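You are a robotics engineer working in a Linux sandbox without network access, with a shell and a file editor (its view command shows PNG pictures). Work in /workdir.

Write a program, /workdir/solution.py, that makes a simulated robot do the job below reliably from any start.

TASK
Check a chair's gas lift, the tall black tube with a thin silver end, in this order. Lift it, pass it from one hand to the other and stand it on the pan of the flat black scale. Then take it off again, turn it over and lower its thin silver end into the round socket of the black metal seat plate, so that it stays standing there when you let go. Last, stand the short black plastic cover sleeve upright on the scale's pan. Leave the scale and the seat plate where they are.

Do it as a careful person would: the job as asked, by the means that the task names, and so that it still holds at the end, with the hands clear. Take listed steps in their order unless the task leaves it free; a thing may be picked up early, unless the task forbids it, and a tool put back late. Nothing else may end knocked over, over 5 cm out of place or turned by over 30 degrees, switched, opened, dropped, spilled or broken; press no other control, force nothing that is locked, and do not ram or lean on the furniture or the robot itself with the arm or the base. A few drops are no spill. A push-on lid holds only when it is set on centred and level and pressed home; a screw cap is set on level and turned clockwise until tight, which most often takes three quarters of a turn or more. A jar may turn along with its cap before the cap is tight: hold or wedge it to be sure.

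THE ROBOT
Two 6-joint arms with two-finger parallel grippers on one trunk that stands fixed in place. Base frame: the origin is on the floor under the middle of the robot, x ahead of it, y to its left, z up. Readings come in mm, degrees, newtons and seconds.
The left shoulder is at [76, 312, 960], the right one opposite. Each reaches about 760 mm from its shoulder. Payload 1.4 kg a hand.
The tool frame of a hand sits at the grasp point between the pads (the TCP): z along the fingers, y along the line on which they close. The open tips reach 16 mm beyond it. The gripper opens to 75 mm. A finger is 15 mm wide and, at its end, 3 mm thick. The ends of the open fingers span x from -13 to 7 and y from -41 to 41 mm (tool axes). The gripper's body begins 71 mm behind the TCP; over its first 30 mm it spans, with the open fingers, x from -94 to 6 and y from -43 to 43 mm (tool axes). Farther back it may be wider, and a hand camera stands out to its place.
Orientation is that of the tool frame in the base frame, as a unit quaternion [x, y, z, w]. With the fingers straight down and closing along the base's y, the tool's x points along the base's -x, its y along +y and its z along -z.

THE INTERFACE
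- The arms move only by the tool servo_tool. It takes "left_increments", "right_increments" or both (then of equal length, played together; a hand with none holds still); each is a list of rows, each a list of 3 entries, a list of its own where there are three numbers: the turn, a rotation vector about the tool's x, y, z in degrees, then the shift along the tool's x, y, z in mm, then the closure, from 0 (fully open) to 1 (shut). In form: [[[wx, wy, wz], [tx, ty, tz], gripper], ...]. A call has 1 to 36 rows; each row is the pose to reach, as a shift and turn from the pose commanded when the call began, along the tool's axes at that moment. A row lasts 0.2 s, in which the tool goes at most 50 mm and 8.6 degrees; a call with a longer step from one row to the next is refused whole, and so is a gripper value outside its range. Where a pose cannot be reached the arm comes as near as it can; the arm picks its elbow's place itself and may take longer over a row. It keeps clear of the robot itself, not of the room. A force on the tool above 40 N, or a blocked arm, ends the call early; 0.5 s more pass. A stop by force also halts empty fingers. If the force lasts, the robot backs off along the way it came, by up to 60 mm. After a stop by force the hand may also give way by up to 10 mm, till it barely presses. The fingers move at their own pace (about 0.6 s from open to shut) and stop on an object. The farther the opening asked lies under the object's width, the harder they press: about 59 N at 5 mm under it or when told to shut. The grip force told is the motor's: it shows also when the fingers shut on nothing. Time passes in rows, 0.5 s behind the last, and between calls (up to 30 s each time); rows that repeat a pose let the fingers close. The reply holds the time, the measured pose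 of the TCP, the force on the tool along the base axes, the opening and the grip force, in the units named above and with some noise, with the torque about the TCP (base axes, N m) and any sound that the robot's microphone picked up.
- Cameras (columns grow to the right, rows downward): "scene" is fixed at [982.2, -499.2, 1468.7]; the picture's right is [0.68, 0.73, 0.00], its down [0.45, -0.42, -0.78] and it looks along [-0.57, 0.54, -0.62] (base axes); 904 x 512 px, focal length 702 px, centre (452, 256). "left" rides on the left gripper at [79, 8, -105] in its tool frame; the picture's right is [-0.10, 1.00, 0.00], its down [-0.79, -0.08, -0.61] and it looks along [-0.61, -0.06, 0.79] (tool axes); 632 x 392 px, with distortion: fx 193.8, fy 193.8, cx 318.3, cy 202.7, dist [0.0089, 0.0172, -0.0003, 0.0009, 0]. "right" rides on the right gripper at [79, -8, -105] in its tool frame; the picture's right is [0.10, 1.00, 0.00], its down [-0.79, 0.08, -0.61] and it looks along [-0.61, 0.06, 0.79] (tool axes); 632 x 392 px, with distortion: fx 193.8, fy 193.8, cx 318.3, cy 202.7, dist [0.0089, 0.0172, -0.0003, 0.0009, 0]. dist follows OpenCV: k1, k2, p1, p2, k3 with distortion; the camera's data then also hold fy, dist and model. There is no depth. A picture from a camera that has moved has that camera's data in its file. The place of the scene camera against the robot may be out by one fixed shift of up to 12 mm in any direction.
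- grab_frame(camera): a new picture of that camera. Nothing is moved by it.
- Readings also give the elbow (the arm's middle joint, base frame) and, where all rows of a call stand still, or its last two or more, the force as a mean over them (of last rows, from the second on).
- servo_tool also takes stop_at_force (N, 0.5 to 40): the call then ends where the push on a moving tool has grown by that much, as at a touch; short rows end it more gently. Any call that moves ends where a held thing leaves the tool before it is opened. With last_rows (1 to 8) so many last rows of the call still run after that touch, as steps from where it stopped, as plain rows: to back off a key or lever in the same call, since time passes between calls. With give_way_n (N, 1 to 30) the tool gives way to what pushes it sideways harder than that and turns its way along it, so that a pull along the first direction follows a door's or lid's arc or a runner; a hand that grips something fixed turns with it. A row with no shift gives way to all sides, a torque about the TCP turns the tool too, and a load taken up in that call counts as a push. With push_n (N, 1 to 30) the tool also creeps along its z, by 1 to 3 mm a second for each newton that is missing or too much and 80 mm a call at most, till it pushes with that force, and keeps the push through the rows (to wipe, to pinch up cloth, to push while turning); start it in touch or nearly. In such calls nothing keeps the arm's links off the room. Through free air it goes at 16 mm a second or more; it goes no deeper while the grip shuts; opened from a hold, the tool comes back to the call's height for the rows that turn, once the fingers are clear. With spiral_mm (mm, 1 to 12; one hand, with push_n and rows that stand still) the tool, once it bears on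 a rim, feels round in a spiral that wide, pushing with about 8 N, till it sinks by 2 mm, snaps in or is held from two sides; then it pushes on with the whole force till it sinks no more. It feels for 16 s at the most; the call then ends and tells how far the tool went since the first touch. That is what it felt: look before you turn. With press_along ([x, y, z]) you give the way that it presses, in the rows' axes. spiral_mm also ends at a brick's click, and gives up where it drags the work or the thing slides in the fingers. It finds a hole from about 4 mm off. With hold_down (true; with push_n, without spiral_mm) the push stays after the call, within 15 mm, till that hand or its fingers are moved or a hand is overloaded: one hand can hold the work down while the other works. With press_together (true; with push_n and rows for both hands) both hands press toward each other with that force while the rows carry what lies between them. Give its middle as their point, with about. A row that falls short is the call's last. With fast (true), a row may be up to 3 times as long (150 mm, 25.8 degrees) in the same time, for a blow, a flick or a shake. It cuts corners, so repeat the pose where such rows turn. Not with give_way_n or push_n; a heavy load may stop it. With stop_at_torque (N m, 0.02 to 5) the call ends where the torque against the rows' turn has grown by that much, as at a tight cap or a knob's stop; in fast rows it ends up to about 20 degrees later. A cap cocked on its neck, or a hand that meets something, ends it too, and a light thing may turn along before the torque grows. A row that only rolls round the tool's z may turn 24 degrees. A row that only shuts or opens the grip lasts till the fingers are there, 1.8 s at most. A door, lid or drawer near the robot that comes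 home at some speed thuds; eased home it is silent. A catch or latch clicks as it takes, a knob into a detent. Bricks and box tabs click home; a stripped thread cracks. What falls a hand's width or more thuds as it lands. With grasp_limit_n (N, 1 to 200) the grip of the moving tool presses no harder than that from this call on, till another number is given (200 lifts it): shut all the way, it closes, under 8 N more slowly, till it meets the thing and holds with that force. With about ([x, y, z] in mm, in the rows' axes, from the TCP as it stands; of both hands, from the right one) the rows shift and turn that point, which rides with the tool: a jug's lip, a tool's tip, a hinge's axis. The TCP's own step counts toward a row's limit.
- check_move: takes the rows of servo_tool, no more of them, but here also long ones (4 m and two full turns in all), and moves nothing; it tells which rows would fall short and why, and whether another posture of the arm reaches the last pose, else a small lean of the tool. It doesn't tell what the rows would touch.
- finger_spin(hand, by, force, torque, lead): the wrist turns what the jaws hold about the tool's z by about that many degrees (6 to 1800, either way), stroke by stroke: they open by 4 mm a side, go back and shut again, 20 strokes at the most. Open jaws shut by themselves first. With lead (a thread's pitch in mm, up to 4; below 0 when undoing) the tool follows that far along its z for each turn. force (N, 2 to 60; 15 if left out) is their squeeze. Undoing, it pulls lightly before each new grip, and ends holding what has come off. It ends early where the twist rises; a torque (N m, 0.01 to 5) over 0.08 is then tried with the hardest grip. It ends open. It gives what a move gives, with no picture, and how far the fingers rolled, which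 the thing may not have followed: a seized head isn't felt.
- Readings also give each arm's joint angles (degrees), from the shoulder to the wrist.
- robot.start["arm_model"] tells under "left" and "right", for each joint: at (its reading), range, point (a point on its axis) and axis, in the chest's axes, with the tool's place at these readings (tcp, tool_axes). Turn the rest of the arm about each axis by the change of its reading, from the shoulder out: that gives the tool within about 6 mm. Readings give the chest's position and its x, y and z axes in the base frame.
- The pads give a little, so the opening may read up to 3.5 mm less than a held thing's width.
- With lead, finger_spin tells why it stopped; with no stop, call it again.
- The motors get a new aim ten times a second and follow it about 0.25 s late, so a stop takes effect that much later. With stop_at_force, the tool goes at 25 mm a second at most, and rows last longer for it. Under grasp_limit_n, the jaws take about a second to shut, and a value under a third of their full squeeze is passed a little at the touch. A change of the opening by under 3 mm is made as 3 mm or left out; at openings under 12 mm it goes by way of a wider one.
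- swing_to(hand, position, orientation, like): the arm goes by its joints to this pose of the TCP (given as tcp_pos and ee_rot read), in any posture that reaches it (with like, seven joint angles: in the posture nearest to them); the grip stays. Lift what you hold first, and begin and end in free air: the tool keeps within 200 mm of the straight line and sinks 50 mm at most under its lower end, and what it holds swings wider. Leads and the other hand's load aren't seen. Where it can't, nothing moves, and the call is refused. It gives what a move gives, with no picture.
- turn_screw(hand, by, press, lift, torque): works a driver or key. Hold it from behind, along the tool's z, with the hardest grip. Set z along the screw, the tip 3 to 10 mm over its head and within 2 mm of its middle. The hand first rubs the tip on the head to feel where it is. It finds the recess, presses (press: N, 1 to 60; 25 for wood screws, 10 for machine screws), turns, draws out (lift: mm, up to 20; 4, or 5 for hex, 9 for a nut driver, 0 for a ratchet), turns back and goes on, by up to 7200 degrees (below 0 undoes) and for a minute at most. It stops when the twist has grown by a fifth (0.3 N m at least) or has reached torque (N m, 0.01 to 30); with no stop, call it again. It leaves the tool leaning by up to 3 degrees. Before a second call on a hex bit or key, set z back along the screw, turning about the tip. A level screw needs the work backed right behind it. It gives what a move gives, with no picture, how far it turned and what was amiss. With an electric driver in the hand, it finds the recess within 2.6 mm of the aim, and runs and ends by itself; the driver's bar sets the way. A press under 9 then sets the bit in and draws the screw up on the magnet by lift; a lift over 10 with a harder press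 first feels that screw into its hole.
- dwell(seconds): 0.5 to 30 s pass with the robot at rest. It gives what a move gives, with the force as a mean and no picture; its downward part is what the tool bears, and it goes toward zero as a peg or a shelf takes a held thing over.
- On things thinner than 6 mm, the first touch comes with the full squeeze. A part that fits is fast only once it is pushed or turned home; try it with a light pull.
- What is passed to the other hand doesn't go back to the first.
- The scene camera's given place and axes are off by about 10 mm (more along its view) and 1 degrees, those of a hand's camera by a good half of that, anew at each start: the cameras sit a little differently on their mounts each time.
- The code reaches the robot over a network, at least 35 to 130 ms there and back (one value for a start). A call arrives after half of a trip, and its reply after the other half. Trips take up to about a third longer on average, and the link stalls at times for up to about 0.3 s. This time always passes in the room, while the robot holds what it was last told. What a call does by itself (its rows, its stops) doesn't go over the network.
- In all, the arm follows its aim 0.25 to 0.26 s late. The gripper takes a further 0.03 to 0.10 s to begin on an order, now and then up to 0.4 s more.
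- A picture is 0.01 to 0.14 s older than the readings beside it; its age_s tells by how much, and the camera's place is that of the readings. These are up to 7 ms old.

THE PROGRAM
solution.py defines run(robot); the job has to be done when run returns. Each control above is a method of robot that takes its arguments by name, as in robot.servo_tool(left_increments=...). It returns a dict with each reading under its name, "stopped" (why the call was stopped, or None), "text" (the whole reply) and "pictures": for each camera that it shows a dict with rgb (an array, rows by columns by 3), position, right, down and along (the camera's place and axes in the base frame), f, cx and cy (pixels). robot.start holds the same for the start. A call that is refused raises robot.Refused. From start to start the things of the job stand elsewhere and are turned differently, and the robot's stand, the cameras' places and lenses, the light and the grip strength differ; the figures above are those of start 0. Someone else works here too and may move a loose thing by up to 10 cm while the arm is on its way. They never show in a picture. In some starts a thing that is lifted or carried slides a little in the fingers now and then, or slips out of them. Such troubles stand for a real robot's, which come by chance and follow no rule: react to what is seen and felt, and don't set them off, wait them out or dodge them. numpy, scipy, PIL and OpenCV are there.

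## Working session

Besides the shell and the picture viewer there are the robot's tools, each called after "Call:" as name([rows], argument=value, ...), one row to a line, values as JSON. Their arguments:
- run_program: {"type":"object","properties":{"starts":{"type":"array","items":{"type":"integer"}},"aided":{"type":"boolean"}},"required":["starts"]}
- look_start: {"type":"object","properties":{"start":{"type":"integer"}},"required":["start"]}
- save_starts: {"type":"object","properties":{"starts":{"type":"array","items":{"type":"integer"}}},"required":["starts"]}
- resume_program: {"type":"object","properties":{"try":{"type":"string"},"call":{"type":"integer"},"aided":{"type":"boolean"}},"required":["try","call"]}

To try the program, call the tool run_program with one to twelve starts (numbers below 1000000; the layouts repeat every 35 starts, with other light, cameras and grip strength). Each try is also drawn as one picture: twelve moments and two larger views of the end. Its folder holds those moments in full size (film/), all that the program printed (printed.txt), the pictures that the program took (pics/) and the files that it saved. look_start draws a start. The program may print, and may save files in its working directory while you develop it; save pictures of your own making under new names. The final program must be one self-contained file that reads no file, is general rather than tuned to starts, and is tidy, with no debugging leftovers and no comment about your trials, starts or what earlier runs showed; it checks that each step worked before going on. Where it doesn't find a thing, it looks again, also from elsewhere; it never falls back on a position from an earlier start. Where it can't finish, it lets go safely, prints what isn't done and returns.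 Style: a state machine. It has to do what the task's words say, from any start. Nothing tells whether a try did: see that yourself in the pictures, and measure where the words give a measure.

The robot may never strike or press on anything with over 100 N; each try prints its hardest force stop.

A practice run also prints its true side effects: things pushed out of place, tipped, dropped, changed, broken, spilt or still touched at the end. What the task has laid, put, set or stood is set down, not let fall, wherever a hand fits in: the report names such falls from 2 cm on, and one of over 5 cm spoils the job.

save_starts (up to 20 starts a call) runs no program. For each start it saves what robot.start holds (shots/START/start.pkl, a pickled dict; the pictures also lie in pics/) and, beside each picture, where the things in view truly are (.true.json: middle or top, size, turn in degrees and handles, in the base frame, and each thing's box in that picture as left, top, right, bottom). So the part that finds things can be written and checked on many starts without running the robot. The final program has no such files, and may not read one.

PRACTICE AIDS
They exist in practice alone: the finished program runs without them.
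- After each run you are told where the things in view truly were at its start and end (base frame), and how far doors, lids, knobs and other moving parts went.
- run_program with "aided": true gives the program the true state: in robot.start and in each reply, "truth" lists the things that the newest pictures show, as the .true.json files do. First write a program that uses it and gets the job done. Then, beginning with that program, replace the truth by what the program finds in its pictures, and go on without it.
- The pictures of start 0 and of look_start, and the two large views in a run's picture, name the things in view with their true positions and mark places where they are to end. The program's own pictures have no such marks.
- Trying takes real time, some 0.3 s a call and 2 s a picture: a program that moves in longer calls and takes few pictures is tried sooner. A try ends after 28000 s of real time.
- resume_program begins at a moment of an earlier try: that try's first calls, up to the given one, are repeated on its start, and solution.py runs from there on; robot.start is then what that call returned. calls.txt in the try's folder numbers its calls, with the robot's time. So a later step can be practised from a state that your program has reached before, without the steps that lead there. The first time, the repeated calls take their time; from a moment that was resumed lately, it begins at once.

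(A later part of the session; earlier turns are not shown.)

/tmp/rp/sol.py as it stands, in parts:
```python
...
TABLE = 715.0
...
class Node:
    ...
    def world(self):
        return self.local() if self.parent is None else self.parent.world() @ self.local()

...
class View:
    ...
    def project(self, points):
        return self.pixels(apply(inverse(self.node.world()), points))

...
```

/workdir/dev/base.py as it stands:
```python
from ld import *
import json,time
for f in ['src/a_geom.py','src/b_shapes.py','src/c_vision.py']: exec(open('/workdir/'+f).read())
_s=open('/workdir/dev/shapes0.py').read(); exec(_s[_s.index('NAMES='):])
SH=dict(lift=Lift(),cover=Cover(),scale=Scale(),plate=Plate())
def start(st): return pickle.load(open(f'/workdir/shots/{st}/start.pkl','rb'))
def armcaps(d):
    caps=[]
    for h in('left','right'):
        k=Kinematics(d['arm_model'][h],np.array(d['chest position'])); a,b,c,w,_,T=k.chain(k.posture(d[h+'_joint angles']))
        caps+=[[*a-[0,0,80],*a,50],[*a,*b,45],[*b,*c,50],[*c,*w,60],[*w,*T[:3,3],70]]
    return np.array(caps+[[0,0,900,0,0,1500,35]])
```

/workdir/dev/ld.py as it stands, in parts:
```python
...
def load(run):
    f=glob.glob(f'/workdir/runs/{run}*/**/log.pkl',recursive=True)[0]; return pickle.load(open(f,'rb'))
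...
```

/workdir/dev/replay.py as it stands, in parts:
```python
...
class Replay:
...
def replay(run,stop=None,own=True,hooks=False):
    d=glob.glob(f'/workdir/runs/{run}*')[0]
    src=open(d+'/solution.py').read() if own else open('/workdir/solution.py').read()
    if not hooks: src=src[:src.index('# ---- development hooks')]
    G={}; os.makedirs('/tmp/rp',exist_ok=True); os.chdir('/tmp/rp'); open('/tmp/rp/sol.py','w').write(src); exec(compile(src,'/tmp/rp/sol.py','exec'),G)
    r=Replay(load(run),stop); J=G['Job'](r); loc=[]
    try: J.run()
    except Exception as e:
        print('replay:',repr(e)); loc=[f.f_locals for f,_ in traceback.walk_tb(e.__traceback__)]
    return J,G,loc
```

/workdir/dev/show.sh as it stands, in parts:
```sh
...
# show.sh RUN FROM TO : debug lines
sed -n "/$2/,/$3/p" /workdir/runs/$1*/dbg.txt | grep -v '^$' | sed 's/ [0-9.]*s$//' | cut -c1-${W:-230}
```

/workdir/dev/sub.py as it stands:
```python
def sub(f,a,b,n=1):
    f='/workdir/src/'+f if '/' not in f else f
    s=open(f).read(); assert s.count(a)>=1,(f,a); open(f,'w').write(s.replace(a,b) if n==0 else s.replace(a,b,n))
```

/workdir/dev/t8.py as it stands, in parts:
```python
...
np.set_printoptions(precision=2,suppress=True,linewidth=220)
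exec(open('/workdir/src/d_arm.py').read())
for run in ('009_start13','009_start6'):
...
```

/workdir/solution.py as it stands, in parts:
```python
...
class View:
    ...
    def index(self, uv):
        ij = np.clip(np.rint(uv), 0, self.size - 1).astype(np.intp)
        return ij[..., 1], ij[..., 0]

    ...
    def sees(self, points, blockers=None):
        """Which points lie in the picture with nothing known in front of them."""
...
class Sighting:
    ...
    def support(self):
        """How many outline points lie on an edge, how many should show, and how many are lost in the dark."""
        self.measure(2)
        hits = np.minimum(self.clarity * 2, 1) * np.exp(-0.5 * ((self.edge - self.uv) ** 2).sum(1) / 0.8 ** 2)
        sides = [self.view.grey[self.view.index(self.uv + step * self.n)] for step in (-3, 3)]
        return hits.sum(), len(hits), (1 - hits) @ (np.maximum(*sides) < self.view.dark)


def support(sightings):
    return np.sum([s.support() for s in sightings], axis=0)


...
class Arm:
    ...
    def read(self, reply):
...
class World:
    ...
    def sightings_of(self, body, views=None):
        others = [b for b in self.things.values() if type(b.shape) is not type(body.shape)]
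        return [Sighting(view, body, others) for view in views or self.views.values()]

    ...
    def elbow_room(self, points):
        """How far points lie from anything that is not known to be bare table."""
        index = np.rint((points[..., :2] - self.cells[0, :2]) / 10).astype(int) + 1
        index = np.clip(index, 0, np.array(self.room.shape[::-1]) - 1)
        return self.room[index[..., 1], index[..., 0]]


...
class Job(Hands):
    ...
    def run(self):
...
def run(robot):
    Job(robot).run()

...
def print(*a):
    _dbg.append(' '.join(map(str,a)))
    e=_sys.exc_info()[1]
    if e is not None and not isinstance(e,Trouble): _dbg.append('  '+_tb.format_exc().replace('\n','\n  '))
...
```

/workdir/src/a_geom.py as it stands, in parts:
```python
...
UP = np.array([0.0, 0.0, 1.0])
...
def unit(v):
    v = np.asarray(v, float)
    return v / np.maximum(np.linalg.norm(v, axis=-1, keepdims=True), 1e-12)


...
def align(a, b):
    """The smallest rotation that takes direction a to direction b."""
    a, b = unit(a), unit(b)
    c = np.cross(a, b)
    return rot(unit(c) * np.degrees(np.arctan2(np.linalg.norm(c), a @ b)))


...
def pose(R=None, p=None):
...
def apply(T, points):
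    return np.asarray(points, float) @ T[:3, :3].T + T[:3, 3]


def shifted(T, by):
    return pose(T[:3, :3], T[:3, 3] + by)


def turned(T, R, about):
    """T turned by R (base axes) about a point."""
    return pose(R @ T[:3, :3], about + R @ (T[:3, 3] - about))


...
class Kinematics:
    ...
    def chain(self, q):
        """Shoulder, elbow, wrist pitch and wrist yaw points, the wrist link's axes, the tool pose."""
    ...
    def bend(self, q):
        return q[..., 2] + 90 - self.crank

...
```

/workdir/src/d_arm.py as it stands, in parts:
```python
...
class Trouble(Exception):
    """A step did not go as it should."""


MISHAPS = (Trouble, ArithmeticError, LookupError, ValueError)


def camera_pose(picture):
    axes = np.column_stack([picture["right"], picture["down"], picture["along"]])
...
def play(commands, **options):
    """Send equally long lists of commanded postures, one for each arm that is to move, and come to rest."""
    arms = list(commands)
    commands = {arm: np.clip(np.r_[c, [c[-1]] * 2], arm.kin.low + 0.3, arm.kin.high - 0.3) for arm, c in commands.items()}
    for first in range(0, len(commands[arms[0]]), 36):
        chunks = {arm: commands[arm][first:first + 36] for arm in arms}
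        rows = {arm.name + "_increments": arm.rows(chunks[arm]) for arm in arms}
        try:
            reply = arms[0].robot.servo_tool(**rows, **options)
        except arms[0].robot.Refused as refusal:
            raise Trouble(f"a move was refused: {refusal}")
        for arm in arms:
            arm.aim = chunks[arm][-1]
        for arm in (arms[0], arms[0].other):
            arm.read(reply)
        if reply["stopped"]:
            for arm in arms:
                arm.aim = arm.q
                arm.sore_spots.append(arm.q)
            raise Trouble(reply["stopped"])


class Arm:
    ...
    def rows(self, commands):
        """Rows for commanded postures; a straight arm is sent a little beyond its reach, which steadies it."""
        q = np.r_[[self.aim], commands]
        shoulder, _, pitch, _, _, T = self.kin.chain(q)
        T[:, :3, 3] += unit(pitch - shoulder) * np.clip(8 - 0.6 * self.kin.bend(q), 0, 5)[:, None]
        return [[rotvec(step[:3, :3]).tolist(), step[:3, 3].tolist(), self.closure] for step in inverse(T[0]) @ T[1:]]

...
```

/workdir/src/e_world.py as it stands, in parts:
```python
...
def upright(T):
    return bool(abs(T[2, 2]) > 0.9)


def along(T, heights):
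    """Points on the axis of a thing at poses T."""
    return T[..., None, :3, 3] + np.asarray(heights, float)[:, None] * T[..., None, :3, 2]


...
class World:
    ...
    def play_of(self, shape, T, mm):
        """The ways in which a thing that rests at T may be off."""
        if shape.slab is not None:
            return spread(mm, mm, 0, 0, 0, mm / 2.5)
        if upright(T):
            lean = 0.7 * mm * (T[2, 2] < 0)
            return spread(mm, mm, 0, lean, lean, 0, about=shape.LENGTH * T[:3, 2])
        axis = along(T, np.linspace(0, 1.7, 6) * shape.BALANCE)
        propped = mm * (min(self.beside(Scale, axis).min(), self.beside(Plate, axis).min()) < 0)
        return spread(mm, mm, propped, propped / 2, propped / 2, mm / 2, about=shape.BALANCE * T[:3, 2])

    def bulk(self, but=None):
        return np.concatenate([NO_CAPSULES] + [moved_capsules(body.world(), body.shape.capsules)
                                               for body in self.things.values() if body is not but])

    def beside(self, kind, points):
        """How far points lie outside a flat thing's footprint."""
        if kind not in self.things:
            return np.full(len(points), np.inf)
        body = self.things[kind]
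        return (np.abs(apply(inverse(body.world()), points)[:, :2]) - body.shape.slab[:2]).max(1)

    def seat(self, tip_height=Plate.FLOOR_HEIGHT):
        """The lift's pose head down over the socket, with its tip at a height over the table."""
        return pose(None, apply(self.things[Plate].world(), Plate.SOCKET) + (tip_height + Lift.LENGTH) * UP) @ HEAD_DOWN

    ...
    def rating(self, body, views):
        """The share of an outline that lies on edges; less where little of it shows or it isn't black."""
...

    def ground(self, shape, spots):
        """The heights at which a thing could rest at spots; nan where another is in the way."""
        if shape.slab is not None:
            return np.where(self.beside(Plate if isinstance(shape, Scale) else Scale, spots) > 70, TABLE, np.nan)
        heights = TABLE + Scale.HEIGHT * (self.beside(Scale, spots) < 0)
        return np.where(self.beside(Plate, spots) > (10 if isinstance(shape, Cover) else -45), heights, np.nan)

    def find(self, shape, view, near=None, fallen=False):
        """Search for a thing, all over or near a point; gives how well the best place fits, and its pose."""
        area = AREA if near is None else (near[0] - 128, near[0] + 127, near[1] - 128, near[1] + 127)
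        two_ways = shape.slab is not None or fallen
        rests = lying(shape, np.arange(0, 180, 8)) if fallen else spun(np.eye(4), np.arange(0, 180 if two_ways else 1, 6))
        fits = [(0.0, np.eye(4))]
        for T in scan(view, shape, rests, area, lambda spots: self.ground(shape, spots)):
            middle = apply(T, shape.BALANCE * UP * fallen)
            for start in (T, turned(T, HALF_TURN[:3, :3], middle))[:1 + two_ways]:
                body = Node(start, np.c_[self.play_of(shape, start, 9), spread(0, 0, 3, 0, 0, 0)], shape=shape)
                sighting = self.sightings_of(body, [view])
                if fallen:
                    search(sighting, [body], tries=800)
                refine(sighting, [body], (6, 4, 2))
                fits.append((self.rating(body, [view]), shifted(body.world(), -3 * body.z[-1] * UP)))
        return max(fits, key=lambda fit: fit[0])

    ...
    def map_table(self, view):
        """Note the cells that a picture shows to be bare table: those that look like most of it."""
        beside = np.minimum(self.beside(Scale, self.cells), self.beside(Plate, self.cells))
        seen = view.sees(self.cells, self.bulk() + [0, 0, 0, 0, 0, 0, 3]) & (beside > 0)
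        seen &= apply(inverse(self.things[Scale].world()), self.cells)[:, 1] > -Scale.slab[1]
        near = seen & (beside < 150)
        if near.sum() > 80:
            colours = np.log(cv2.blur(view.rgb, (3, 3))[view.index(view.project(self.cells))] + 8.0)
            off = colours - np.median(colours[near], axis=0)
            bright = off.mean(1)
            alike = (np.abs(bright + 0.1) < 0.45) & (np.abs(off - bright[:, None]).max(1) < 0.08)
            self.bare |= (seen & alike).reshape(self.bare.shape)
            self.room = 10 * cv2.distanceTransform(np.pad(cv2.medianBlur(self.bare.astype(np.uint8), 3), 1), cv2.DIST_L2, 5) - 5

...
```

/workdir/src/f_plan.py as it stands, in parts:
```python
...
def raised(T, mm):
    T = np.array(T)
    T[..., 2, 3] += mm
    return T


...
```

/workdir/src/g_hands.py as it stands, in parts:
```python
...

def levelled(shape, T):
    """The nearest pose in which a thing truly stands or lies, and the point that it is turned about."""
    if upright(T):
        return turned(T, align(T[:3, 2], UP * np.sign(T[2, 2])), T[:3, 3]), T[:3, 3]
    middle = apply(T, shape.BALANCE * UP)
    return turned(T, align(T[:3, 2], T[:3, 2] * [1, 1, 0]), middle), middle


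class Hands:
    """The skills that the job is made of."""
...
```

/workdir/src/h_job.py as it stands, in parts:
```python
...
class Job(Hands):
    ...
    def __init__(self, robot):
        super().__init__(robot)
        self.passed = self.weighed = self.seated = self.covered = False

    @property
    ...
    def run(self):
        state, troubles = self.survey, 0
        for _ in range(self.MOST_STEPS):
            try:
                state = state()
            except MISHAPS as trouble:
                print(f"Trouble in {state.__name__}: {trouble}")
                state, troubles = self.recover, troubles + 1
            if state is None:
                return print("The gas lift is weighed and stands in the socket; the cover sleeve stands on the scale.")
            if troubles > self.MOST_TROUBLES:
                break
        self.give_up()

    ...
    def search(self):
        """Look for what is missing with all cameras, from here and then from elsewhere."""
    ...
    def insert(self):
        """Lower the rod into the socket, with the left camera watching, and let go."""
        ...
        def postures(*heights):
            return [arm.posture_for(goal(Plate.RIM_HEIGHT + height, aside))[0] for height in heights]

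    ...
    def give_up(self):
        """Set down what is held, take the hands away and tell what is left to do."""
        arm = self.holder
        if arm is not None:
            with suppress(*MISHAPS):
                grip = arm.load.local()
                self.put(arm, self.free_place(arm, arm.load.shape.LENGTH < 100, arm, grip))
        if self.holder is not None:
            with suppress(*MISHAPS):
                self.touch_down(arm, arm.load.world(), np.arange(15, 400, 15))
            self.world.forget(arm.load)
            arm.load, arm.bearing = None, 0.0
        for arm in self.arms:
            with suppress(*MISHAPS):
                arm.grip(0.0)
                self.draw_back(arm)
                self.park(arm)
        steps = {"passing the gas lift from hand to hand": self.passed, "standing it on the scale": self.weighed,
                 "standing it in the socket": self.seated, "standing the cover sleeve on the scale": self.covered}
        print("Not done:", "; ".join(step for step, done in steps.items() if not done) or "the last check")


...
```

```bash
cd /workdir && sed -n '1,/^class View/p' src/c_vision.py; sed -n '/^class Sighting/,/^def blackness/p' src/c_vision.py
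```

```text
# ---------------------------------------------------------------- fitting outlines to pictures

EDGE_BIAS = np.array([0.5, 0.15, 0.15])
WIDE_SEARCH = ((7, 1.1), (4, 0.7), (4, 0.35), (2, 0.2), (2, 0.08))


class Node:
    """A pose with a Gaussian prior, riding on a parent.

    The columns of root are the one-sigma ways it may deviate: a shift in mm, then a turn in
    degrees about its own origin, both in the parent's axes."""

    def __init__(self, mean, root=None, parent=None, shape=None):
        self.parent, self.shape = parent, shape
        self.reset(mean, np.zeros((6, 0)) if root is None else root)

    def reset(self, mean, root):
        self.mean, self.root = mean, root
        self.z, self.covariance = np.zeros(root.shape[1]), np.eye(root.shape[1])

    def commit(self, drift):
        """Make the fitted pose the prior, with its doubt and a drift (a root) on top."""
        variances, ways = np.linalg.eigh(self.root @ self.covariance @ self.root.T + drift @ drift.T)
        keep = variances > 1e-8
        self.reset(self.local(), ways[:, keep] * np.sqrt(variances[keep]))

    def measured(self, point, height, sigma):
        """Take in that a point which rides on this node is at some height."""
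        h = self.motion(point[None])[0, 2]
        gain = self.covariance @ h / (h @ self.covariance @ h + sigma ** 2)
        self.z, self.covariance = self.z + gain * (height - point[2]), self.covariance - np.outer(gain, h @ self.covariance)

    def local(self):
        d = self.root @ self.z
        return pose(rot(d[3:]) @ self.mean[:3, :3], self.mean[:3, 3] + d[:3])

    def world(self):
        return self.local() if self.parent is None else self.parent.world() @ self.local()

    def rides_on(self, other):
        return self is other or (self.parent is not None and self.parent.rides_on(other))

    def motion(self, points):
        """How points that ride on this node move with each of its unknowns."""
        axes = np.eye(3) if self.parent is None else self.parent.world()[:3, :3]
        shift, turn = axes @ self.root[:3], np.radians(axes @ self.root[3:])
        arm = points - self.world()[:3, 3]
        return shift + np.cross(turn.T[None], arm[:, None]).transpose(0, 2, 1)


def spread(*sigmas, about=(0, 0, 0)):
    """A prior's root from the sigmas of x, y, z and of three turns about a point; zero locks one."""
    root = np.diag(np.array(sigmas, float))
    root[:3, 3:] = np.cross(about, np.radians(root[3:, 3:]).T).T
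    return root[:, np.array(sigmas) > 0]


def segment_distance(a, b, c, d):
    """Distances between segments ab and cd (broadcast)."""
    u, v, w = b - a, d - c, a - c
    uu, vv = np.maximum((u * u).sum(-1), 1e-9), np.maximum((v * v).sum(-1), 1e-9)
    uv, uw, vw = (u * v).sum(-1), (u * w).sum(-1), (v * w).sum(-1)
    s = np.clip((uv * vw - vv * uw) / np.maximum(uu * vv - uv * uv, 1e-6), 0, 1)
    t = np.clip((uv * s + vw) / vv, 0, 1)
    s = np.clip((uv * t - uw) / uu, 0, 1)
    return np.linalg.norm(w + s[..., None] * u - t[..., None] * v, axis=-1)


def moved_capsules(T, capsules):
    """Capsules are rows of two end points and a radius."""
    return np.c_[apply(T, capsules[:, :3]), apply(T, capsules[:, 3:6]), capsules[:, 6]]


class View:
class Sighting:
    """The outline of one body in one view."""

    def __init__(self, view, body, others=()):
        self.view, self.body, self.others = view, body, others

    def trace(self):
        """Work out which outline points should show, about two pixels apart."""
        view, T = self.view, self.body.world()
        local, tangents, outward = self.body.shape.outline(apply(inverse(T), view.eye()))
        points, tangents = apply(T, local), tangents @ T[:3, :3].T
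        uv, n = view.normals(points, tangents, outward @ T[:3, :3].T)
        if isinstance(self.body.shape, Fingers):
            keep = np.ones(len(uv), bool)
        else:
            keep = view.sees(points, np.concatenate(
                [np.zeros((0, 7))] + [moved_capsules(o.world(), o.shape.capsules) for o in self.others]))
        cells = (np.floor(uv / 2.5) @ [1, 4096]) * 8 + view.bins(n) // 4
        keep &= np.isin(np.arange(len(uv)), np.unique(cells, return_index=True)[1])
        self.local, self.uv, self.n = local[keep], uv[keep], n[keep]
        return len(self.local)

    def measure(self, reach):
        self.edge, self.clarity = np.zeros((0, 2)), np.zeros(0)
        if self.trace():
            offset, self.clarity = self.view.find_edges(self.uv, self.n, reach, self.body.shape.either_way)
            self.edge = self.uv + offset[:, None] * self.n

    def flow(self, nodes):
        """Pixels of the outline points and how they move with the unknowns of the nodes."""
        points = apply(self.body.world(), self.local)
        uv = self.view.project(points[None] + 0.1 * np.eye(4, 3, -1)[:, None])
        slope = (uv[1:] - uv[0]).transpose(1, 2, 0) / 0.1
        parts = [(int(self.body.rides_on(k)) - int(self.view.node.rides_on(k))) for k in nodes]
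        return uv[0], np.concatenate([sign * slope @ k.motion(points) if sign else np.zeros((len(points), 2, len(k.z)))
                                      for sign, k in zip(parts, nodes)], 2)

    def support(self):
        """How many outline points lie on an edge, how many should show, and how many are lost in the dark."""
        self.measure(2)
        hits = np.minimum(self.clarity * 2, 1) * np.exp(-0.5 * ((self.edge - self.uv) ** 2).sum(1) / 0.8 ** 2)
        sides = [self.view.grey[self.view.index(self.uv + step * self.n)] for step in (-3, 3)]
        return hits.sum(), len(hits), (1 - hits) @ (np.maximum(*sides) < self.view.dark)


def support(sightings):
    return np.sum([s.support() for s in sightings], axis=0)


def advance(nodes, step):
    for node in nodes:
        node.z, step = node.z + step[:len(node.z)], step[len(node.z):]


def refine(sightings, nodes, reaches=(5, 3, 2, 2)):
    """Pull the nodes onto the edges; each is left with the covariance of its unknowns.

    A whole outline may look swollen or shifted by a part of a pixel, and that is allowed for."""
    for reach in reaches:
        for s in sightings:
            s.measure(reach)
        for _ in range(3):
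            z = np.concatenate([k.z for k in nodes])
            H, g = np.eye(len(z)), -z
            for s in sightings:
                if len(s.local):
                    uv, flow = s.flow(nodes)
                    J, miss = np.einsum("ni,nik->nk", s.n, flow), ((s.edge - uv) * s.n).sum(1)
                    w = s.clarity / (1 + (miss / (0.35 * reach)) ** 2) ** 2 / (0.35 * reach) ** 2
                    bias = EDGE_BIAS * np.c_[np.ones(len(w)), s.n]
                    both = np.c_[J, miss].T * w
                    sums = both @ np.c_[J, miss] - both @ bias @ np.linalg.solve((bias.T * w) @ bias + np.eye(3), (both @ bias).T)
                    H, g = H + sums[:-1, :-1], g + sums[:-1, -1]
            advance(nodes, np.linalg.solve(H, g))
    covariance, ends = np.linalg.inv(H), np.cumsum([len(k.z) for k in nodes])
    for node, end in zip(nodes, ends):
        node.covariance = covariance[end - len(node.z):end, end - len(node.z):end]


def search(sightings, nodes, rounds=((4, 1.0), (4, 0.45), (2, 0.25), (2, 0.1)), tries=2500):
    """Look through the nodes' priors for where the outlines lie best on edges."""
    random = np.random.default_rng(0)
    for reach, width in rounds:
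        live = [s for s in sightings if s.trace()]
        if not live:
            return
        z = np.concatenate([k.z for k in nodes])
        steps = random.normal(size=(tries, len(z))) * width * random.uniform(0.3, 1.3, (tries, 1))
        steps[0] = 0
        score = -0.5 * ((z + steps) ** 2).sum(1)
        for s in live:
            stride = len(s.local) // 90 + 1
            uv, flow = (a[::stride] for a in s.flow(nodes))
            rows, cols = s.view.index(uv + (flow @ steps.T).transpose(2, 0, 1))
            score += s.view.edge_map(reach)[s.view.bins(s.n[::stride]), rows, cols].sum(1) * stride / 255
        advance(nodes, steps[score.argmax()])


def blackness(view, body):
```

View /workdir/runs/017_start0/v131.jpg

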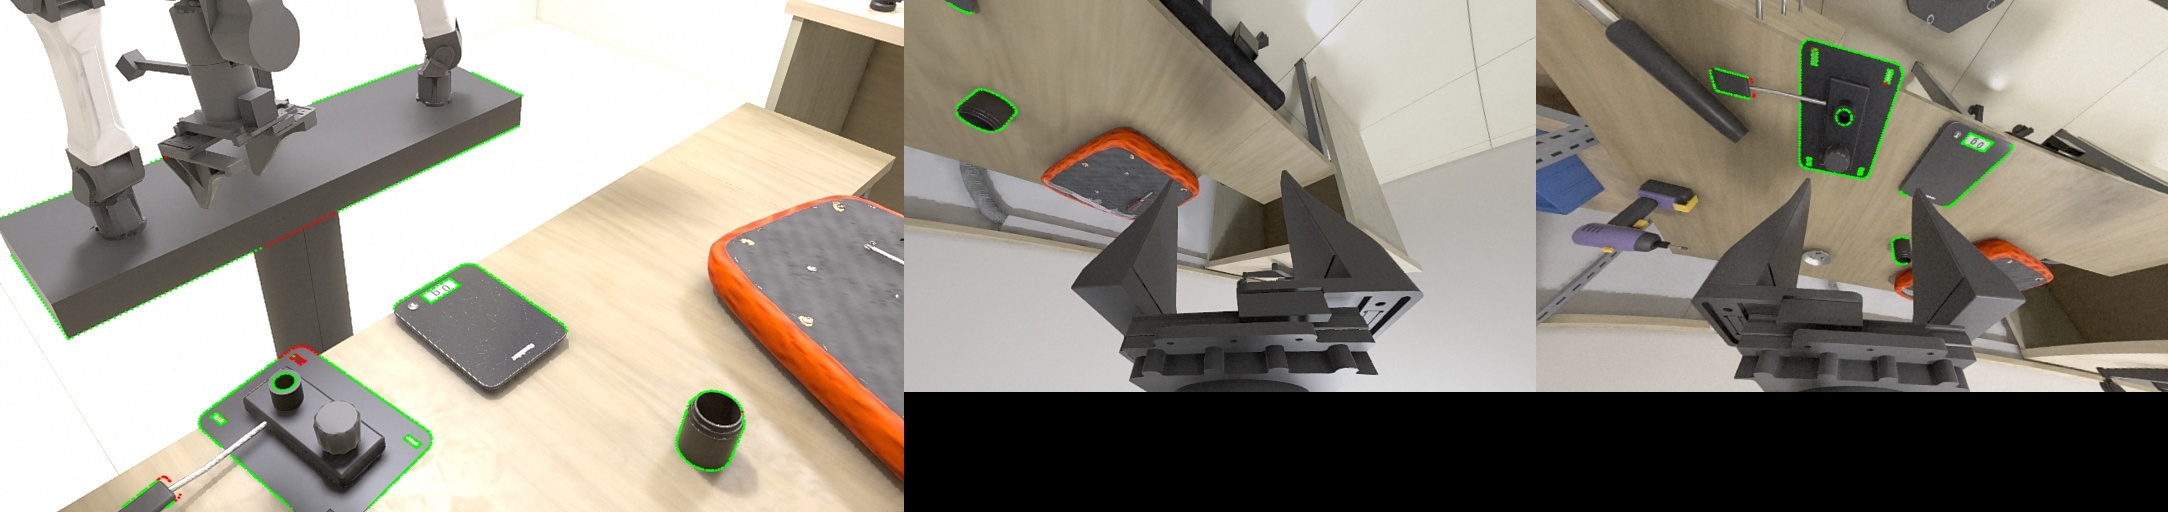

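```bash
cd /workdir && sed -n '/^class Lift/,/^class Cover/p' src/b_shapes.py; sed -n '/^class View/,/^class Sighting/p' src/c_vision.py; grep -c . runs/017_start2/dbg.txt; grep -n 'STATE search' runs/01[0-7]*/dbg.txt
```

```text
class Lift(Shape):
    name = "gas lift"
    LENGTH, TUBE, RADIUS, ROD = 290.0, 191.0, 24.8, 14.0
    WEIGHT, BALANCE, SQUEEZE = 9.3, 118.0, 200
    capsules = np.array([[0, 0, 18, 0, 0, 176, 26], [0, 0, 205, 0, 0, 280, 15.0]])
    black = grid_of([0], [0], np.arange(20, 170, 10))

    def outline(self, eye):
        tube = lathe_outline([(21.8, 0), (self.RADIUS, 30), (self.RADIUS, self.TUBE)], eye)
        return unhidden(tube, eye, np.array([[0, 0, 200, 0, 0, 280, 17.0]]))


class Rod(Shape):
    """The lift's thin end mirrors the room, so its edges may be lighter or darker."""

    either_way = True

    def outline(self, eye):
        rod = lathe_outline([(Lift.ROD, Lift.TUBE + 8), (Lift.ROD, Lift.LENGTH)], eye)
        return unhidden(only(rod, rod[0][:, 2] > Lift.TUBE + 8.5), eye, Lift.capsules[:1])


class Cover(Shape):
class View:
    """One picture, the node of its camera and what is known to stand in the way."""

    BINS = 24

    def __init__(self, picture, node, blockers=None):
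        self.node, self.rgb = node, np.asarray(picture["rgb"])[..., :3]
        self.blockers = np.zeros((0, 7)) if blockers is None else blockers
        self.focal = np.array([picture["f"], picture.get("fy", picture["f"])], float)
        self.centre = np.array([picture["cx"], picture["cy"]], float) - 0.5
        self.dist = np.array(picture.get("dist", np.zeros(5)), float)
        grey = self.rgb.astype(np.float32) @ np.float32([0.5, 0.4, 0.1])
        self.grey, self.light = cv2.GaussianBlur(grey, (0, 0), 0.6), cv2.GaussianBlur(grey ** 2, (0, 0), 0.6)
        self.size, self.dark = np.array(self.grey.shape[::-1]), 0.55 * np.percentile(self.grey, 70)
        self.clear = np.zeros(self.grey.shape, np.uint8)
        self.clear[3:-3, 3:-3] = 1
        self.maps = {}

    def eye(self):
        return self.node.world()[:3, 3]

    def pixels(self, local):
        """Pixels of points given in the camera's axes."""
        xy = np.clip(local[..., :2] / np.maximum(local[..., 2:], 1e-3), -4, 4)
        if self.dist.any():
            k1, k2, p1, p2, k3 = self.dist
            x, y = xy[..., 0], xy[..., 1]
            r = x * x + y * y
            xy = np.stack([x * k + 2 * p1 * x * y + p2 * (r + 2 * x * x),
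                           y * k + 2 * p2 * x * y + p1 * (r + 2 * y * y)], -1)
        return np.where(local[..., 2:] > 5, xy * self.focal + self.centre, -1e4)

    def project(self, points):
        return self.pixels(apply(inverse(self.node.world()), points))

    def index(self, uv):
        ij = np.clip(np.rint(uv), 0, self.size - 1).astype(np.intp)
        return ij[..., 1], ij[..., 0]

    def frames(self, points):
        return self.clear[self.index(self.project(points))] > 0

    def sees(self, points, blockers=None):
        """Which points lie in the picture with nothing known in front of them."""
        seen = self.frames(points)
        caps = self.blockers if blockers is None else np.r_[self.blockers, blockers]
        if len(caps) and seen.any():
            d = segment_distance(self.eye(), points[seen][:, None], caps[:, :3], caps[:, 3:6])
            seen[seen] = (d > caps[:, 6]).all(1)
        return seen

    def normals(self, points, tangents, outward):
        """Pixels of outline points and the outline's outward normals in the picture."""
        uv = self.project(points)
        t = unit(self.project(points + 0.2 * tangents) - uv)
        n = np.stack([t[..., 1], -t[..., 0]], -1)
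        return uv, n * np.sign((n * (self.project(points + 0.2 * outward) - uv)).sum(-1, keepdims=True))

    def bins(self, normals):
        return np.rint(np.arctan2(normals[..., 1], normals[..., 0]) / (2 * np.pi) * self.BINS).astype(int) % self.BINS

    def edge_map(self, reach):
        """For each direction, how near each pixel is to an edge that gets brighter that way."""
        if reach not in self.maps:
            level = np.log(cv2.GaussianBlur(self.grey, (0, 0), 0.7) + 25)
            gx, gy = (cv2.Sobel(level, cv2.CV_32F, *d) / 8 for d in ((1, 0), (0, 1)))
            size = np.hypot(gx, gy) + 1e-6
            strength = size ** 2 / (size ** 2 + 0.07 ** 2)
            disc = cv2.getStructuringElement(cv2.MORPH_ELLIPSE, (2 * reach - 1,) * 2)
            layers = []
            for a in np.arange(self.BINS) * 2 * np.pi / self.BINS:
                match = np.exp(14 * ((gx * np.float32(np.cos(a)) + gy * np.float32(np.sin(a))) / size - 1))
                layer = cv2.dilate(cv2.GaussianBlur(strength * match, (0, 0), 0.8), disc)
                layers.append((cv2.GaussianBlur(layer, (0, 0), 0.6 * reach) * 255).astype(np.uint8) * self.clear)
            self.maps[reach] = np.array(layers)
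        return self.maps[reach]

    def find_edges(self, uv, n, reach, either=False):
        """Offsets along the normals to the likeliest edge within reach, and how clear each is."""
        steps = np.arange(-reach - 1, reach + 1.1, 0.5)
        line = uv[:, None] + steps[:, None] * n[:, None]
        side = np.stack([-n[:, 1], n[:, 0]], -1)[:, None]
        profile = sum(cv2.remap(self.light, (line + k * side).astype(np.float32), None, cv2.INTER_LINEAR,
                                borderMode=cv2.BORDER_REPLICATE) for k in (-1, 0, 1)) / 3
        slope = profile[:, 2:] - profile[:, :-2]
        slope = np.abs(slope) if either else slope
        contrast = 0.6 * slope / (profile[:, 1:-1] + 1500)
        mid = slope[:, 1:-1]
        peak = (mid >= slope[:, :-2]) & (mid > slope[:, 2:]) & (mid > 0)
        clarity = contrast[:, 1:-1] ** 2 / (contrast[:, 1:-1] ** 2 + 0.07 ** 2) * peak
        best = (clarity * np.exp(-0.4 * (steps[2:-2] / reach) ** 2)).argmax(1)
        i = np.arange(len(uv))
        a, b, c = slope[i, best], slope[i, best + 1], slope[i, best + 2]
        fine = np.clip(0.5 * (a - c) / np.minimum(a - 2 * b + c, -1e-6), -0.5, 0.5)
        return steps[2:-2][best] + 0.5 * fine, clarity[i, best]


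class Sighting:
330
runs/010_start11/dbg.txt:34:STATE search 35 t 48.2
runs/010_start11/dbg.txt:110:STATE search 139 t 205.0
runs/010_start11/dbg.txt:207:STATE search 207 t 335.2
runs/010_start11/dbg.txt:300:STATE search 268 t 464.1
runs/010_start11/dbg.txt:393:STATE search 329 t 590.6
runs/010_start11/dbg.txt:486:STATE search 390 t 716.2
runs/010_start11/dbg.txt:579:STATE search 451 t 842.5
runs/010_start11/dbg.txt:676:STATE search 519 t 971.4
runs/010_start11/dbg.txt:773:STATE search 587 t 1101.7
runs/010_start11/dbg.txt:866:STATE search 648 t 1227.0
runs/010_start11/dbg.txt:959:STATE search 709 t 1353.6
runs/010_start13/dbg.txt:153:STATE search 204 t 332.9
runs/010_start15/dbg.txt:14:STATE search 9 t 15.8
runs/010_start3/dbg.txt:32:STATE search 33 t 39.9
runs/011_start15/dbg.txt:14:STATE search 9 t 15.8
runs/012_start11/dbg.txt:34:STATE search 35 t 57.8
runs/012_start15/dbg.txt:14:STATE search 9 t 17.7
runs/016_start15/dbg.txt:14:STATE search 9 t 17.7
runs/017_start0/dbg.txt:90:STATE search 118 t 222.9
runs/017_start11/dbg.txt:92:STATE search 124 t 225.2
runs/017_start11/dbg.txt:165:STATE search 222 t 426.2
runs/017_start2/dbg.txt:93:STATE search 121 t 226.7
runs/017_start2/dbg.txt:191:STATE search 189 t 393.8
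runs/017_start9/dbg.txt:10:STATE search 5 t 0.0
runs/017_start9/dbg.txt:130:STATE search 121 t 224.2
```

```bash
cd /workdir/dev && cat > t13.py <<'E'
from replay import *
import sys
def test(run,stop):
    d=glob.glob(f'/workdir/runs/{run}*')[0]; src=open(d+'/solution.py').read(); src=src[:src.index('# ---- development hooks')]
    G={}; exec(src,G); r=Replay(load(run),stop); g=type('g',(),G)
    f=G['World'].find
    def find(W,shape,view,near=None,fallen=False):
        fit,T=f(W,shape,view,near,fallen)
        if shape.name=='gas lift' and fit>0.38 and len(r.log)>20:
            tr=None
            for e in r.log[::-1]+r.all[len(r.log):]:
                for t in e[2].get('truth',[]):
                    if t['name']=='gas lift': tr=t
                if tr: break
            b=G['Node'](T,shape=shape); p=G['apply'](T,[0,0,145]); 
            tube=G['support'](W.sightings_of(b,[view])); rod=G['Sighting'](view,G['Node'](T,shape=G['Rod']()),[]).support()
            name=[k for k,v in W.views.items() if v is view][0]
            print(len(r.log),name[0],'TRUE ' if np.linalg.norm(p-tr['centre'])<40 else 'false','lie' if fallen else 'up ',f'{fit:.2f}',p.round(),'tube',tube.round(),'rod',np.round(rod[:2]),'black',[(round(G['blackness'](v,b),1) if v.sees(G['apply'](T,shape.black)).sum()>3 else None) for v in W.views.values()],'bare %.1f'%np.mean(W.elbow_room(G['apply'](T,shape.black))>0))
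        return fit,T
    G['World'].find=find
    try: G['Job'](r).run()
    except End as e: pass
test(sys.argv[1],int(sys.argv[2]))
E
(python t13.py 017_start0 166 > /tmp/a0.txt &  python t13.py 017_start2 240 > /tmp/a2.txt; wait); python t13.py 017_start11 135 >/tmp/a11.txt;  cat /tmp/a0.txt /tmp/a2.txt /tmp/a11.txt | grep -v Trouble | awk '{k=$2 $3 $4 int($7/30); if(s[k]++<2) print}' | cut -c1-150
```

```text
122 s false up  0.58 [ 322. -125.  860.] tube [ 83. 123.  25.] rod [ 3. 63.] black [1.0, None, 0.0] bare 0.0
122 s false lie 0.47 [848. 285. 740.] tube [ 72. 158.  42.] rod [18. 65.] black [1.0, 0.0, None] bare 0.0
122 l false lie 0.56 [292. 484. 740.] tube [68. 92.  8.] rod [26. 51.] black [0.0, 1.0, None] bare 0.0
122 r false up  0.54 [ 889. -698.  860.] tube [67. 95. 13.] rod [0. 0.] black [None, None, 1.0] bare 0.0
122 r false lie 0.43 [375. -25. 739.] tube [29. 46.  0.] rod [0. 0.] black [0.3, None, 0.9] bare 0.7
127 s false up  0.58 [ 322. -125.  860.] tube [ 83. 123.  25.] rod [ 4. 63.] black [1.0, 0.9, None] bare 0.0
127 s false lie 0.45 [848. 285. 740.] tube [ 59. 159.  49.] rod [17. 56.] black [1.0, 1.0, None] bare 0.0
127 l TRUE  lie 0.55 [ 454. -567.  740.] tube [54. 93. 10.] rod [20. 29.] black [None, 1.0, 0.2] bare 1.0
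127 r false lie 0.39 [ 931. -729.  740.] tube [23. 29.  5.] rod [ 3. 15.] black [None, 0.0, 1.0] bare 0.5
132 l false lie 0.49 [292. 500. 740.] tube [63. 94. 10.] rod [18. 47.] black [0.0, 1.0, 0.0] bare 0.0
132 r false up  0.38 [318. 203. 860.] tube [ 56. 120.   0.] rod [ 0. 12.] black [0.0, None, 0.7] bare 0.0
132 r TRUE  lie 0.61 [ 450. -563.  740.] tube [ 42. 157.  68.] rod [13. 19.] black [None, None, 1.0] bare 1.0
137 r false lie 0.39 [ 497. -308.  741.] tube [55. 99. 33.] rod [ 4. 28.] black [1.0, None, 0.9] bare 0.0
147 l false lie 0.52 [ 407. -161.  748.] tube [ 66. 108.  28.] rod [0. 0.] black [0.2, 1.0, 0.4] bare 0.3
147 r false lie 0.41 [ 933. -730.  740.] tube [24. 30.  6.] rod [ 3. 13.] black [None, 0.2, 1.0] bare 0.5
152 r false lie 0.50 [ 458. -313.  738.] tube [ 69. 111.  15.] rod [0. 2.] black [1.0, None, 0.8] bare 0.0
157 s false lie 0.45 [775. 315. 740.] tube [ 70. 151.  33.] rod [28. 58.] black [1.0, 0.0, None] bare 0.0
157 l false lie 0.40 [683. 592. 740.] tube [53. 96. 21.] rod [ 5. 23.] black [1.0, 0.7, None] bare 0.1
162 s false lie 0.45 [907. 264. 740.] tube [ 79. 156.  20.] rod [10. 16.] black [1.0, 0.0, None] bare 0.0
The gas lift is weighed and stands in the socket; the cover sleeve stands on the scale.
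128 s false lie 0.45 [796. 317. 740.] tube [ 72. 140.  22.] rod [25. 56.] black [1.0, 0.0, None] bare 0.0
128 r false up  0.50 [ 831. -735.  860.] tube [ 75. 123.  34.] rod [0. 0.] black [None, None, 1.0] bare 0.0
128 r TRUE  lie 0.58 [ 529. -485.  740.] tube [104. 147.  20.] rod [31. 54.] black [1.0, None, 0.8] bare 1.0
133 s false lie 0.45 [916. 269. 740.] tube [ 53. 122.  38.] rod [39. 66.] black [1.0, 0.7, None] bare 0.0
133 l TRUE  lie 0.66 [ 531. -485.  740.] tube [70. 90.  0.] rod [29. 34.] black [1.0, 1.0, 0.3] bare 1.0
133 r TRUE  lie 0.43 [ 530. -485.  740.] tube [72. 79.  5.] rod [37. 44.] black [1.0, 1.0, 0.3] bare 1.0
```

```bash
cd /workdir && python - <<'E'
import sys; sys.path.insert(0,'dev')
from sub import sub
sub('d_arm.py','''    for first in range(0, len(commands[arms[0]]), 36):
        chunks = {arm: commands[arm][first:first + 36] for arm in arms}
        rows = {arm.name + "_increments": arm.rows(chunks[arm]) for arm in arms}
        try:
            reply = arms[0].robot.servo_tool(**rows, **options)
        except arms[0].robot.Refused as refusal:
            raise Trouble(f"a move was refused: {refusal}")
        for arm in arms:
            arm.aim = chunks[arm][-1]
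        for arm in (arms[0], arms[0].other):
            arm.read(reply)
        if reply["stopped"]:
            for arm in arms:
                arm.aim = arm.q
                arm.sore_spots.append(arm.q)
            raise Trouble(reply["stopped"])
''','''    while len(commands[arms[0]]):
        reply = arms[0].robot.servo_tool(**{arm.name + "_increments": arm.rows(commands[arm][:36]) for arm in arms}, **options)
        short = re.search(r"out of reach.*?row (\\d+).*", reply["text"])
        done = int(short[1]) if short else 36
        for arm in arms:
            arm.aim, commands[arm] = commands[arm][:done][-1], commands[arm][done:]
        for arm in (arms[0], arms[0].other):
            arm.read(reply)
        if reply["stopped"] or (short and "stretched" not in short[0]):
            for arm in arms:
                arm.aim = arm.q if reply["stopped"] else arm.aim
                arm.sore_spots.append(arm.q)
            raise Trouble(reply["stopped"] or short[0])
''')
sub('d_arm.py','''MISHAPS = (Trouble, ArithmeticError, LookupError, ValueError)


''','')
sub('d_arm.py','''    """A step did not go as it should."""

''','''    """A step did not go as it should."""

''')
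sub('d_arm.py','''        """Rows for commanded postures; a straight arm is sent a little beyond its reach, which steadies it."""
        q = np.r_[[self.aim], commands]
        shoulder, _, pitch, _, _, T = self.kin.chain(q)
        T[:, :3, 3] += unit(pitch - shoulder) * np.clip(8 - 0.6 * self.kin.bend(q), 0, 5)[:, None]
''','''        """Rows for commanded postures.

        A straight arm is sent a little beyond its reach, which steadies it; in the last row so far
        that the robot cuts its command back to the straight arm's pose."""
        q = np.r_[[self.aim], commands]
        shoulder, _, pitch, _, _, T = self.kin.chain(q)
        beyond = np.r_[0, np.full(len(commands) - 1, 1.2), 9] * np.clip(2 - self.kin.bend(q) / 5, 0, 1)
        T[:, :3, 3] += unit(pitch - shoulder) * beyond[:, None]
''')
sub('h_job.py','except MISHAPS as','except self.mishaps as')
sub('h_job.py','suppress(*MISHAPS)','suppress(*self.mishaps)',0)
sub('h_job.py','''        self.passed = self.weighed = self.seated = self.covered = False
''','''        self.mishaps = (Trouble, robot.Refused, ArithmeticError, LookupError, ValueError)
        self.passed = self.weighed = self.seated = self.covered = False
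''')
# search priors
sub('g_hands.py','''def levelled(shape, T):
    """The nearest pose in which a thing truly stands or lies, and the point that it is turned about."""
    if upright(T):
        return turned(T, align(T[:3, 2], UP * np.sign(T[2, 2])), T[:3, 3]), T[:3, 3]
    middle = apply(T, shape.BALANCE * UP)
    return turned(T, align(T[:3, 2], T[:3, 2] * [1, 1, 0]), middle), middle


''','')
sub('e_world.py','''def along(T, heights):''','''def levelled(shape, T):
    """The nearest pose in which a thing truly stands or lies, and the point that it is turned about."""
    if upright(T):
        return turned(T, align(T[:3, 2], UP * np.sign(T[2, 2])), T[:3, 3]), T[:3, 3]
    middle = apply(T, shape.BALANCE * UP)
    return turned(T, align(T[:3, 2], T[:3, 2] * [1, 1, 0]), middle), middle


def along(T, heights):''')
sub('e_world.py','''        axis = along(T, np.linspace(0, 1.7, 6) * shape.BALANCE)
        propped = mm * (min(self.beside(Scale, axis).min(), self.beside(Plate, axis).min()) < 0)
''','''        propped = mm * self.propped(shape, T)
''')
sub('e_world.py','''    def bulk(self, but=None):''','''    def propped(self, shape, T):
        """Whether a fallen thing lies partly on a flat one."""
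        return self.off_flats(along(T, np.linspace(0, 1.7, 6) * shape.BALANCE)).min() < 0

    def bulk(self, but=None):''')
sub('e_world.py','''    def seat(self,''','''    def off_flats(self, points):
        return np.minimum(self.beside(Scale, points), self.beside(Plate, points))

    def seat(self,''')
sub('e_world.py','''        beside = np.minimum(self.beside(Scale, self.cells), self.beside(Plate, self.cells))
''','''        beside = self.off_flats(self.cells)
''')
sub('e_world.py','''                fits.append((self.rating(body, [view]), shifted(body.world(), -3 * body.z[-1] * UP)))
''','''                place = raised(body.world(), -3 * body.z[-1])
                if fallen and not self.propped(shape, place):
                    place, point = levelled(shape, place)
                    place = raised(place, TABLE + shape.RADIUS - point[2])
                fits.append((self.rating(body, [view]) + self.plausibility(shape, place), place))
''')
sub('e_world.py','''    def ground(self, shape, spots):''','''    def plausibility(self, shape, T):
        """Once the table is mapped, a lost thing is likelier on its bare part than beyond what is known."""
        if shape.slab is not None or not self.bare.any():
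            return 0.0
        points = apply(T, shape.black)
        return np.where(self.elbow_room(points) > 0, 0.15, -0.12 * (self.off_flats(points) > 20)).mean()

    def ground(self, shape, spots):''')
E
head -20 src/a_geom.py; W=150 sh dev/show.sh 017_start9 'STATE insert' 'STATE take_cover' | sed -E 's/se:[^|]*ga:/ga:/; s/\| \[[^]]*\]//' | cut -c1-140 | head -70
```

```text
from contextlib import suppress

import cv2
import numpy as np
from scipy.spatial.transform import Rotation

UP = np.array([0.0, 0.0, 1.0])


# ---------------------------------------------------------------- geometry

def unit(v):
    v = np.asarray(v, float)
    return v / np.maximum(np.linalg.norm(v, axis=-1, keepdims=True), 1e-12)


def rot(vec):
    """Rotation matrix of a rotation vector in degrees."""
    return cv2.Rodrigues(np.radians(np.asarray(vec, float)).reshape(3, 1))[0]

STATE insert 144 t 256.6
  146 go l 1 [-44, 7, 4, 22, -13, 7] [-0.6 0.4 -6.0][0.7 0.6 -0.4]
  148 go r 3 [22, -17, 54, -23, -46, 13] [0.6 -0.6 5.4][0.2 -0.8 -0.2]
  L151 srl ga:69/82/64  t179.3 err [0.5 2.0 -1.5] 179 s106 dip-12 dep-1 tip [3.1 -0.7 119.5]
  L156 slr ga:67/71/84  t179.6 err [0.7 1.8 -1.0] 179 s106 dip-12 dep-1 tip [0.5 -2.0 70.0]
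  L162 slr ga:66/74/84  t179.9 err [0.3 1.0 -1.0] 179 s106 dip-12 dep-1 tip [-1.2 -1.4 66.0]
  L166 slr ga:66/83/83  t178.0 err [1.0 0.8 -1.0] 178 s106 dip-12 dep-1 tip [8.7 1.7 61.1]
  L171 slr ga:70/78/83  t179.6 err [0.0 0.9 -0.7] 179 s106 dip-12 dep-1 tip [-3.1 -0.2 66.3]
  L176 slr ga:66/72/84  t179.7 err [0.4 0.8 -1.0] 179 s106 dip-12 dep-1 tip [-0.5 1.1 66.0]
  L180 slr ga:70/76/82  t179.8 err [0.4 0.9 -1.1] 179 s106 dip-12 dep-1 tip [-2.2 0.5 65.9]
  L184 slr ga:66/81/82  t179.3 err [0.3 0.5 -1.2] 179 s106 dip-12 dep-1 tip [2.4 2.2 60.8]
  L188 slr ga:66/73/83  t179.9 err [0.7 1.5 -0.3] 179 s106 dip-12 dep-1 tip [-0.4 -0.9 66.7]
  L192 slr ga:65/84/84  t178.3 err [0.3 0.4 -0.8] 178 s106 dip-11 dep-1 tip [7.2 1.2 61.3]
  L197 slr ga:65/74/84  t179.7 err [1.0 0.9 -0.8] 179 s105 dip-12 dep-1 tip [1.3 0.2 67.2]
  L201 slr ga:69/74/83  t179.6 err [0.7 1.0 -0.5] 179 s106 dip-11 dep-1 tip [-1.1 -0.1 68.5]
  L205 slr ga:67/74/85  t179.7 err [0.9 1.2 -1.3] 179 s106 dip-12 dep-1 tip [0.2 1.6 66.7]
  L209 slr ga:66/76/83  t179.9 err [1.0 0.8 -1.0] 179 s106 dip-12 dep-1 tip [0.5 0.5 66.0]
  L213 slr ga:65/83/83  t179.5 err [0.8 0.5 -1.2] 179 s106 dip-10 dep-1 tip [1.3 2.4 60.8]
  L217 slr ga:70/77/84  t179.8 err [0.7 0.6 -0.4] 179 s106 dip-10 dep-1 tip [-2.7 0.6 67.6]
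  L221 slr ga:67/75/84  t179.9 err [0.3 0.3 -0.9] 179 s106 dip-10 dep-1 tip [-1.2 0.0 66.1]
  L225 slr ga:67/85/84  t178.3 err [0.7 0.2 -1.0] 178 s106 dip-10 dep-1 tip [6.6 2.1 61.1]
  L229 slr ga:67/76/84  t179.9 err [1.1 0.8 -0.6] 179 s106 dip-10 dep-1 tip [0.7 -0.3 67.4]
  L233 slr ga:66/85/83  t178.3 err [0.6 -0.1 -1.0] 178 s106 dip-9 dep-0 tip [8.1 2.7 61.0]
  L237 slr ga:67/76/84  t179.9 err [0.4 1.5 -1.0] 179 s105 dip-9 dep-0 tip [-1.9 1.0 66.0]
  L241 slr ga:67/76/84  t179.8 err [0.6 0.9 -0.7] 179 s105 dip-9 dep-0 tip [-0.8 0.1 67.3]
  L245 slr ga:64/75/83  t179.9 err [1.0 0.8 -1.2] 179 s105 dip-9 dep-0 tip [-1.0 1.3 66.8]
  L249 slr ga:65/83/83  t179.6 err [0.5 -0.0 -0.7] 179 s105 dip-9 dep-0 tip [-0.6 3.4 52.3]
  250 line r [1.1 -0.7 2.4][0.5 -0.7 0.1] tip [3.3 0.9 30.4]
  L255 slr ga:68/85/83  t179.0 err [0.9 0.4 -0.3] 180 s106 dip-8 dep0 tip [0.2 3.5 29.7]
  256 grip r 0.0 74.9
  257 line r [0.2 -1.2 0.0][-0.1 0.0 0.1]
  L259 sr ga:73/88  t179.9 err [0.6 -0.6 1.0] 180 tip [0.0 0.1 31.0]
STATE take_cover 259 t 470.0
```

```bash
cd /workdir && sed -i 's/^from contextlib import suppress/import re\nfrom contextlib import suppress/' src/a_geom.py && cat dev/ld.py && cat > dev/t14.py <<'E'
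from replay import *
import sys,cv2
out=[]
for run,stop in (('017_start9',230),('017_start0',190),('017_start23',None),('017_start29',None)):
    if stop is None:
        import re
        txt=open(glob.glob(f'/workdir/runs/{run}*')[0]+'/dbg.txt').read(); stop=int([m for m in re.findall(r'L(\d+) slr.*tip \[\S+ \S+ (6[4-9])',txt)][-1][0])+1
    J,G,loc=replay(run,stop); W=J.world; p=G['apply'](W.things[G['Plate']].world(),G['Plate'].SOCKET)+[0,0,85]; row=[]
    for k,v in W.views.items():
        u=v.project(p[None])[0]; s=60 if k=='scene' else 50
        im=cv2.getRectSubPix(np.ascontiguousarray(v.rgb),(2*s,2*s),tuple(map(float,np.clip(u,0,900)))); row.append(cv2.resize(im,(330,330),interpolation=cv2.INTER_CUBIC))
    out.append(np.vstack(row))
cv2.imwrite('/tmp/o.png',np.hstack(out)[...,::-1])
E
cd dev && python t14.py; cd ..; for d in runs/01[27]*; do echo $d $(grep -cE 'tip \[\S+ \S+ (59|6[0-3])\.' $d/dbg.txt) $(grep -E 'L.* slr .*s1.*tip \[\S+ \S+ (2|3)[0-9]\.' $d/dbg.txt | sed 's/.*tip//; s/ [0-9.]*s$//'); done
```

```text
import pickle,glob,numpy as np,cv2
np.set_printoptions(precision=2,suppress=True,linewidth=170)
def load(run):
    f=glob.glob(f'/workdir/runs/{run}*/**/log.pkl',recursive=True)[0]; return pickle.load(open(f,'rb'))
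def pics(log): return [(i,c,p) for i,(n,k,o,t) in enumerate(log) for c,p in o['pictures'].items()]
def sheet(ims,name,cols=3,z=1,g=1.0):
    h=max(i.shape[0] for i in ims); w=max(i.shape[1] for i in ims); rows=(len(ims)+cols-1)//cols
    S=np.zeros((rows*h,cols*w,3),np.uint8)
    for k,i in enumerate(ims): S[k//cols*h:k//cols*h+i.shape[0],k%cols*w:k%cols*w+i.shape[1]]=i
    S=((S/255.)**g*255).astype(np.uint8)
    if z!=1: S=cv2.resize(S,None,fx=z,fy=z,interpolation=cv2.INTER_CUBIC if z>1 else cv2.INTER_AREA)
    cv2.imwrite('/workdir/pics/'+name+'.png',S[...,::-1])
Trouble in take_lift: stopped in row 6 (right hand): the held thing left the tool; the commanded pose is now the measured one
replay: End('end at 230')
Trouble in take_lift: stopped in row 9 (right hand): the held thing left the tool; the commanded pose is now the measured one
replay: End('end at 190')
replay: End('end at 126')
replay: End('end at 140')
runs/012_start0 0 [-0.4 -1.3 31.2]
runs/012_start11 2 [0.1 0.3 29.8]
runs/012_start15 0 [-1.2 0.8 29.9]
runs/012_start27 0 [1.0 0.5 30.1]
runs/017_start0 6 [1.3 -1.4 29.7]
runs/017_start11 0 [0.1 0.1 28.8]
runs/017_start2 0 [0.1 0.2 31.3]
runs/017_start23 0 [0.6 -0.8 29.5]
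runs/017_start29 0 [0.2 0.8 30.0]
runs/017_start9 6 [0.2 3.5 29.7]
```

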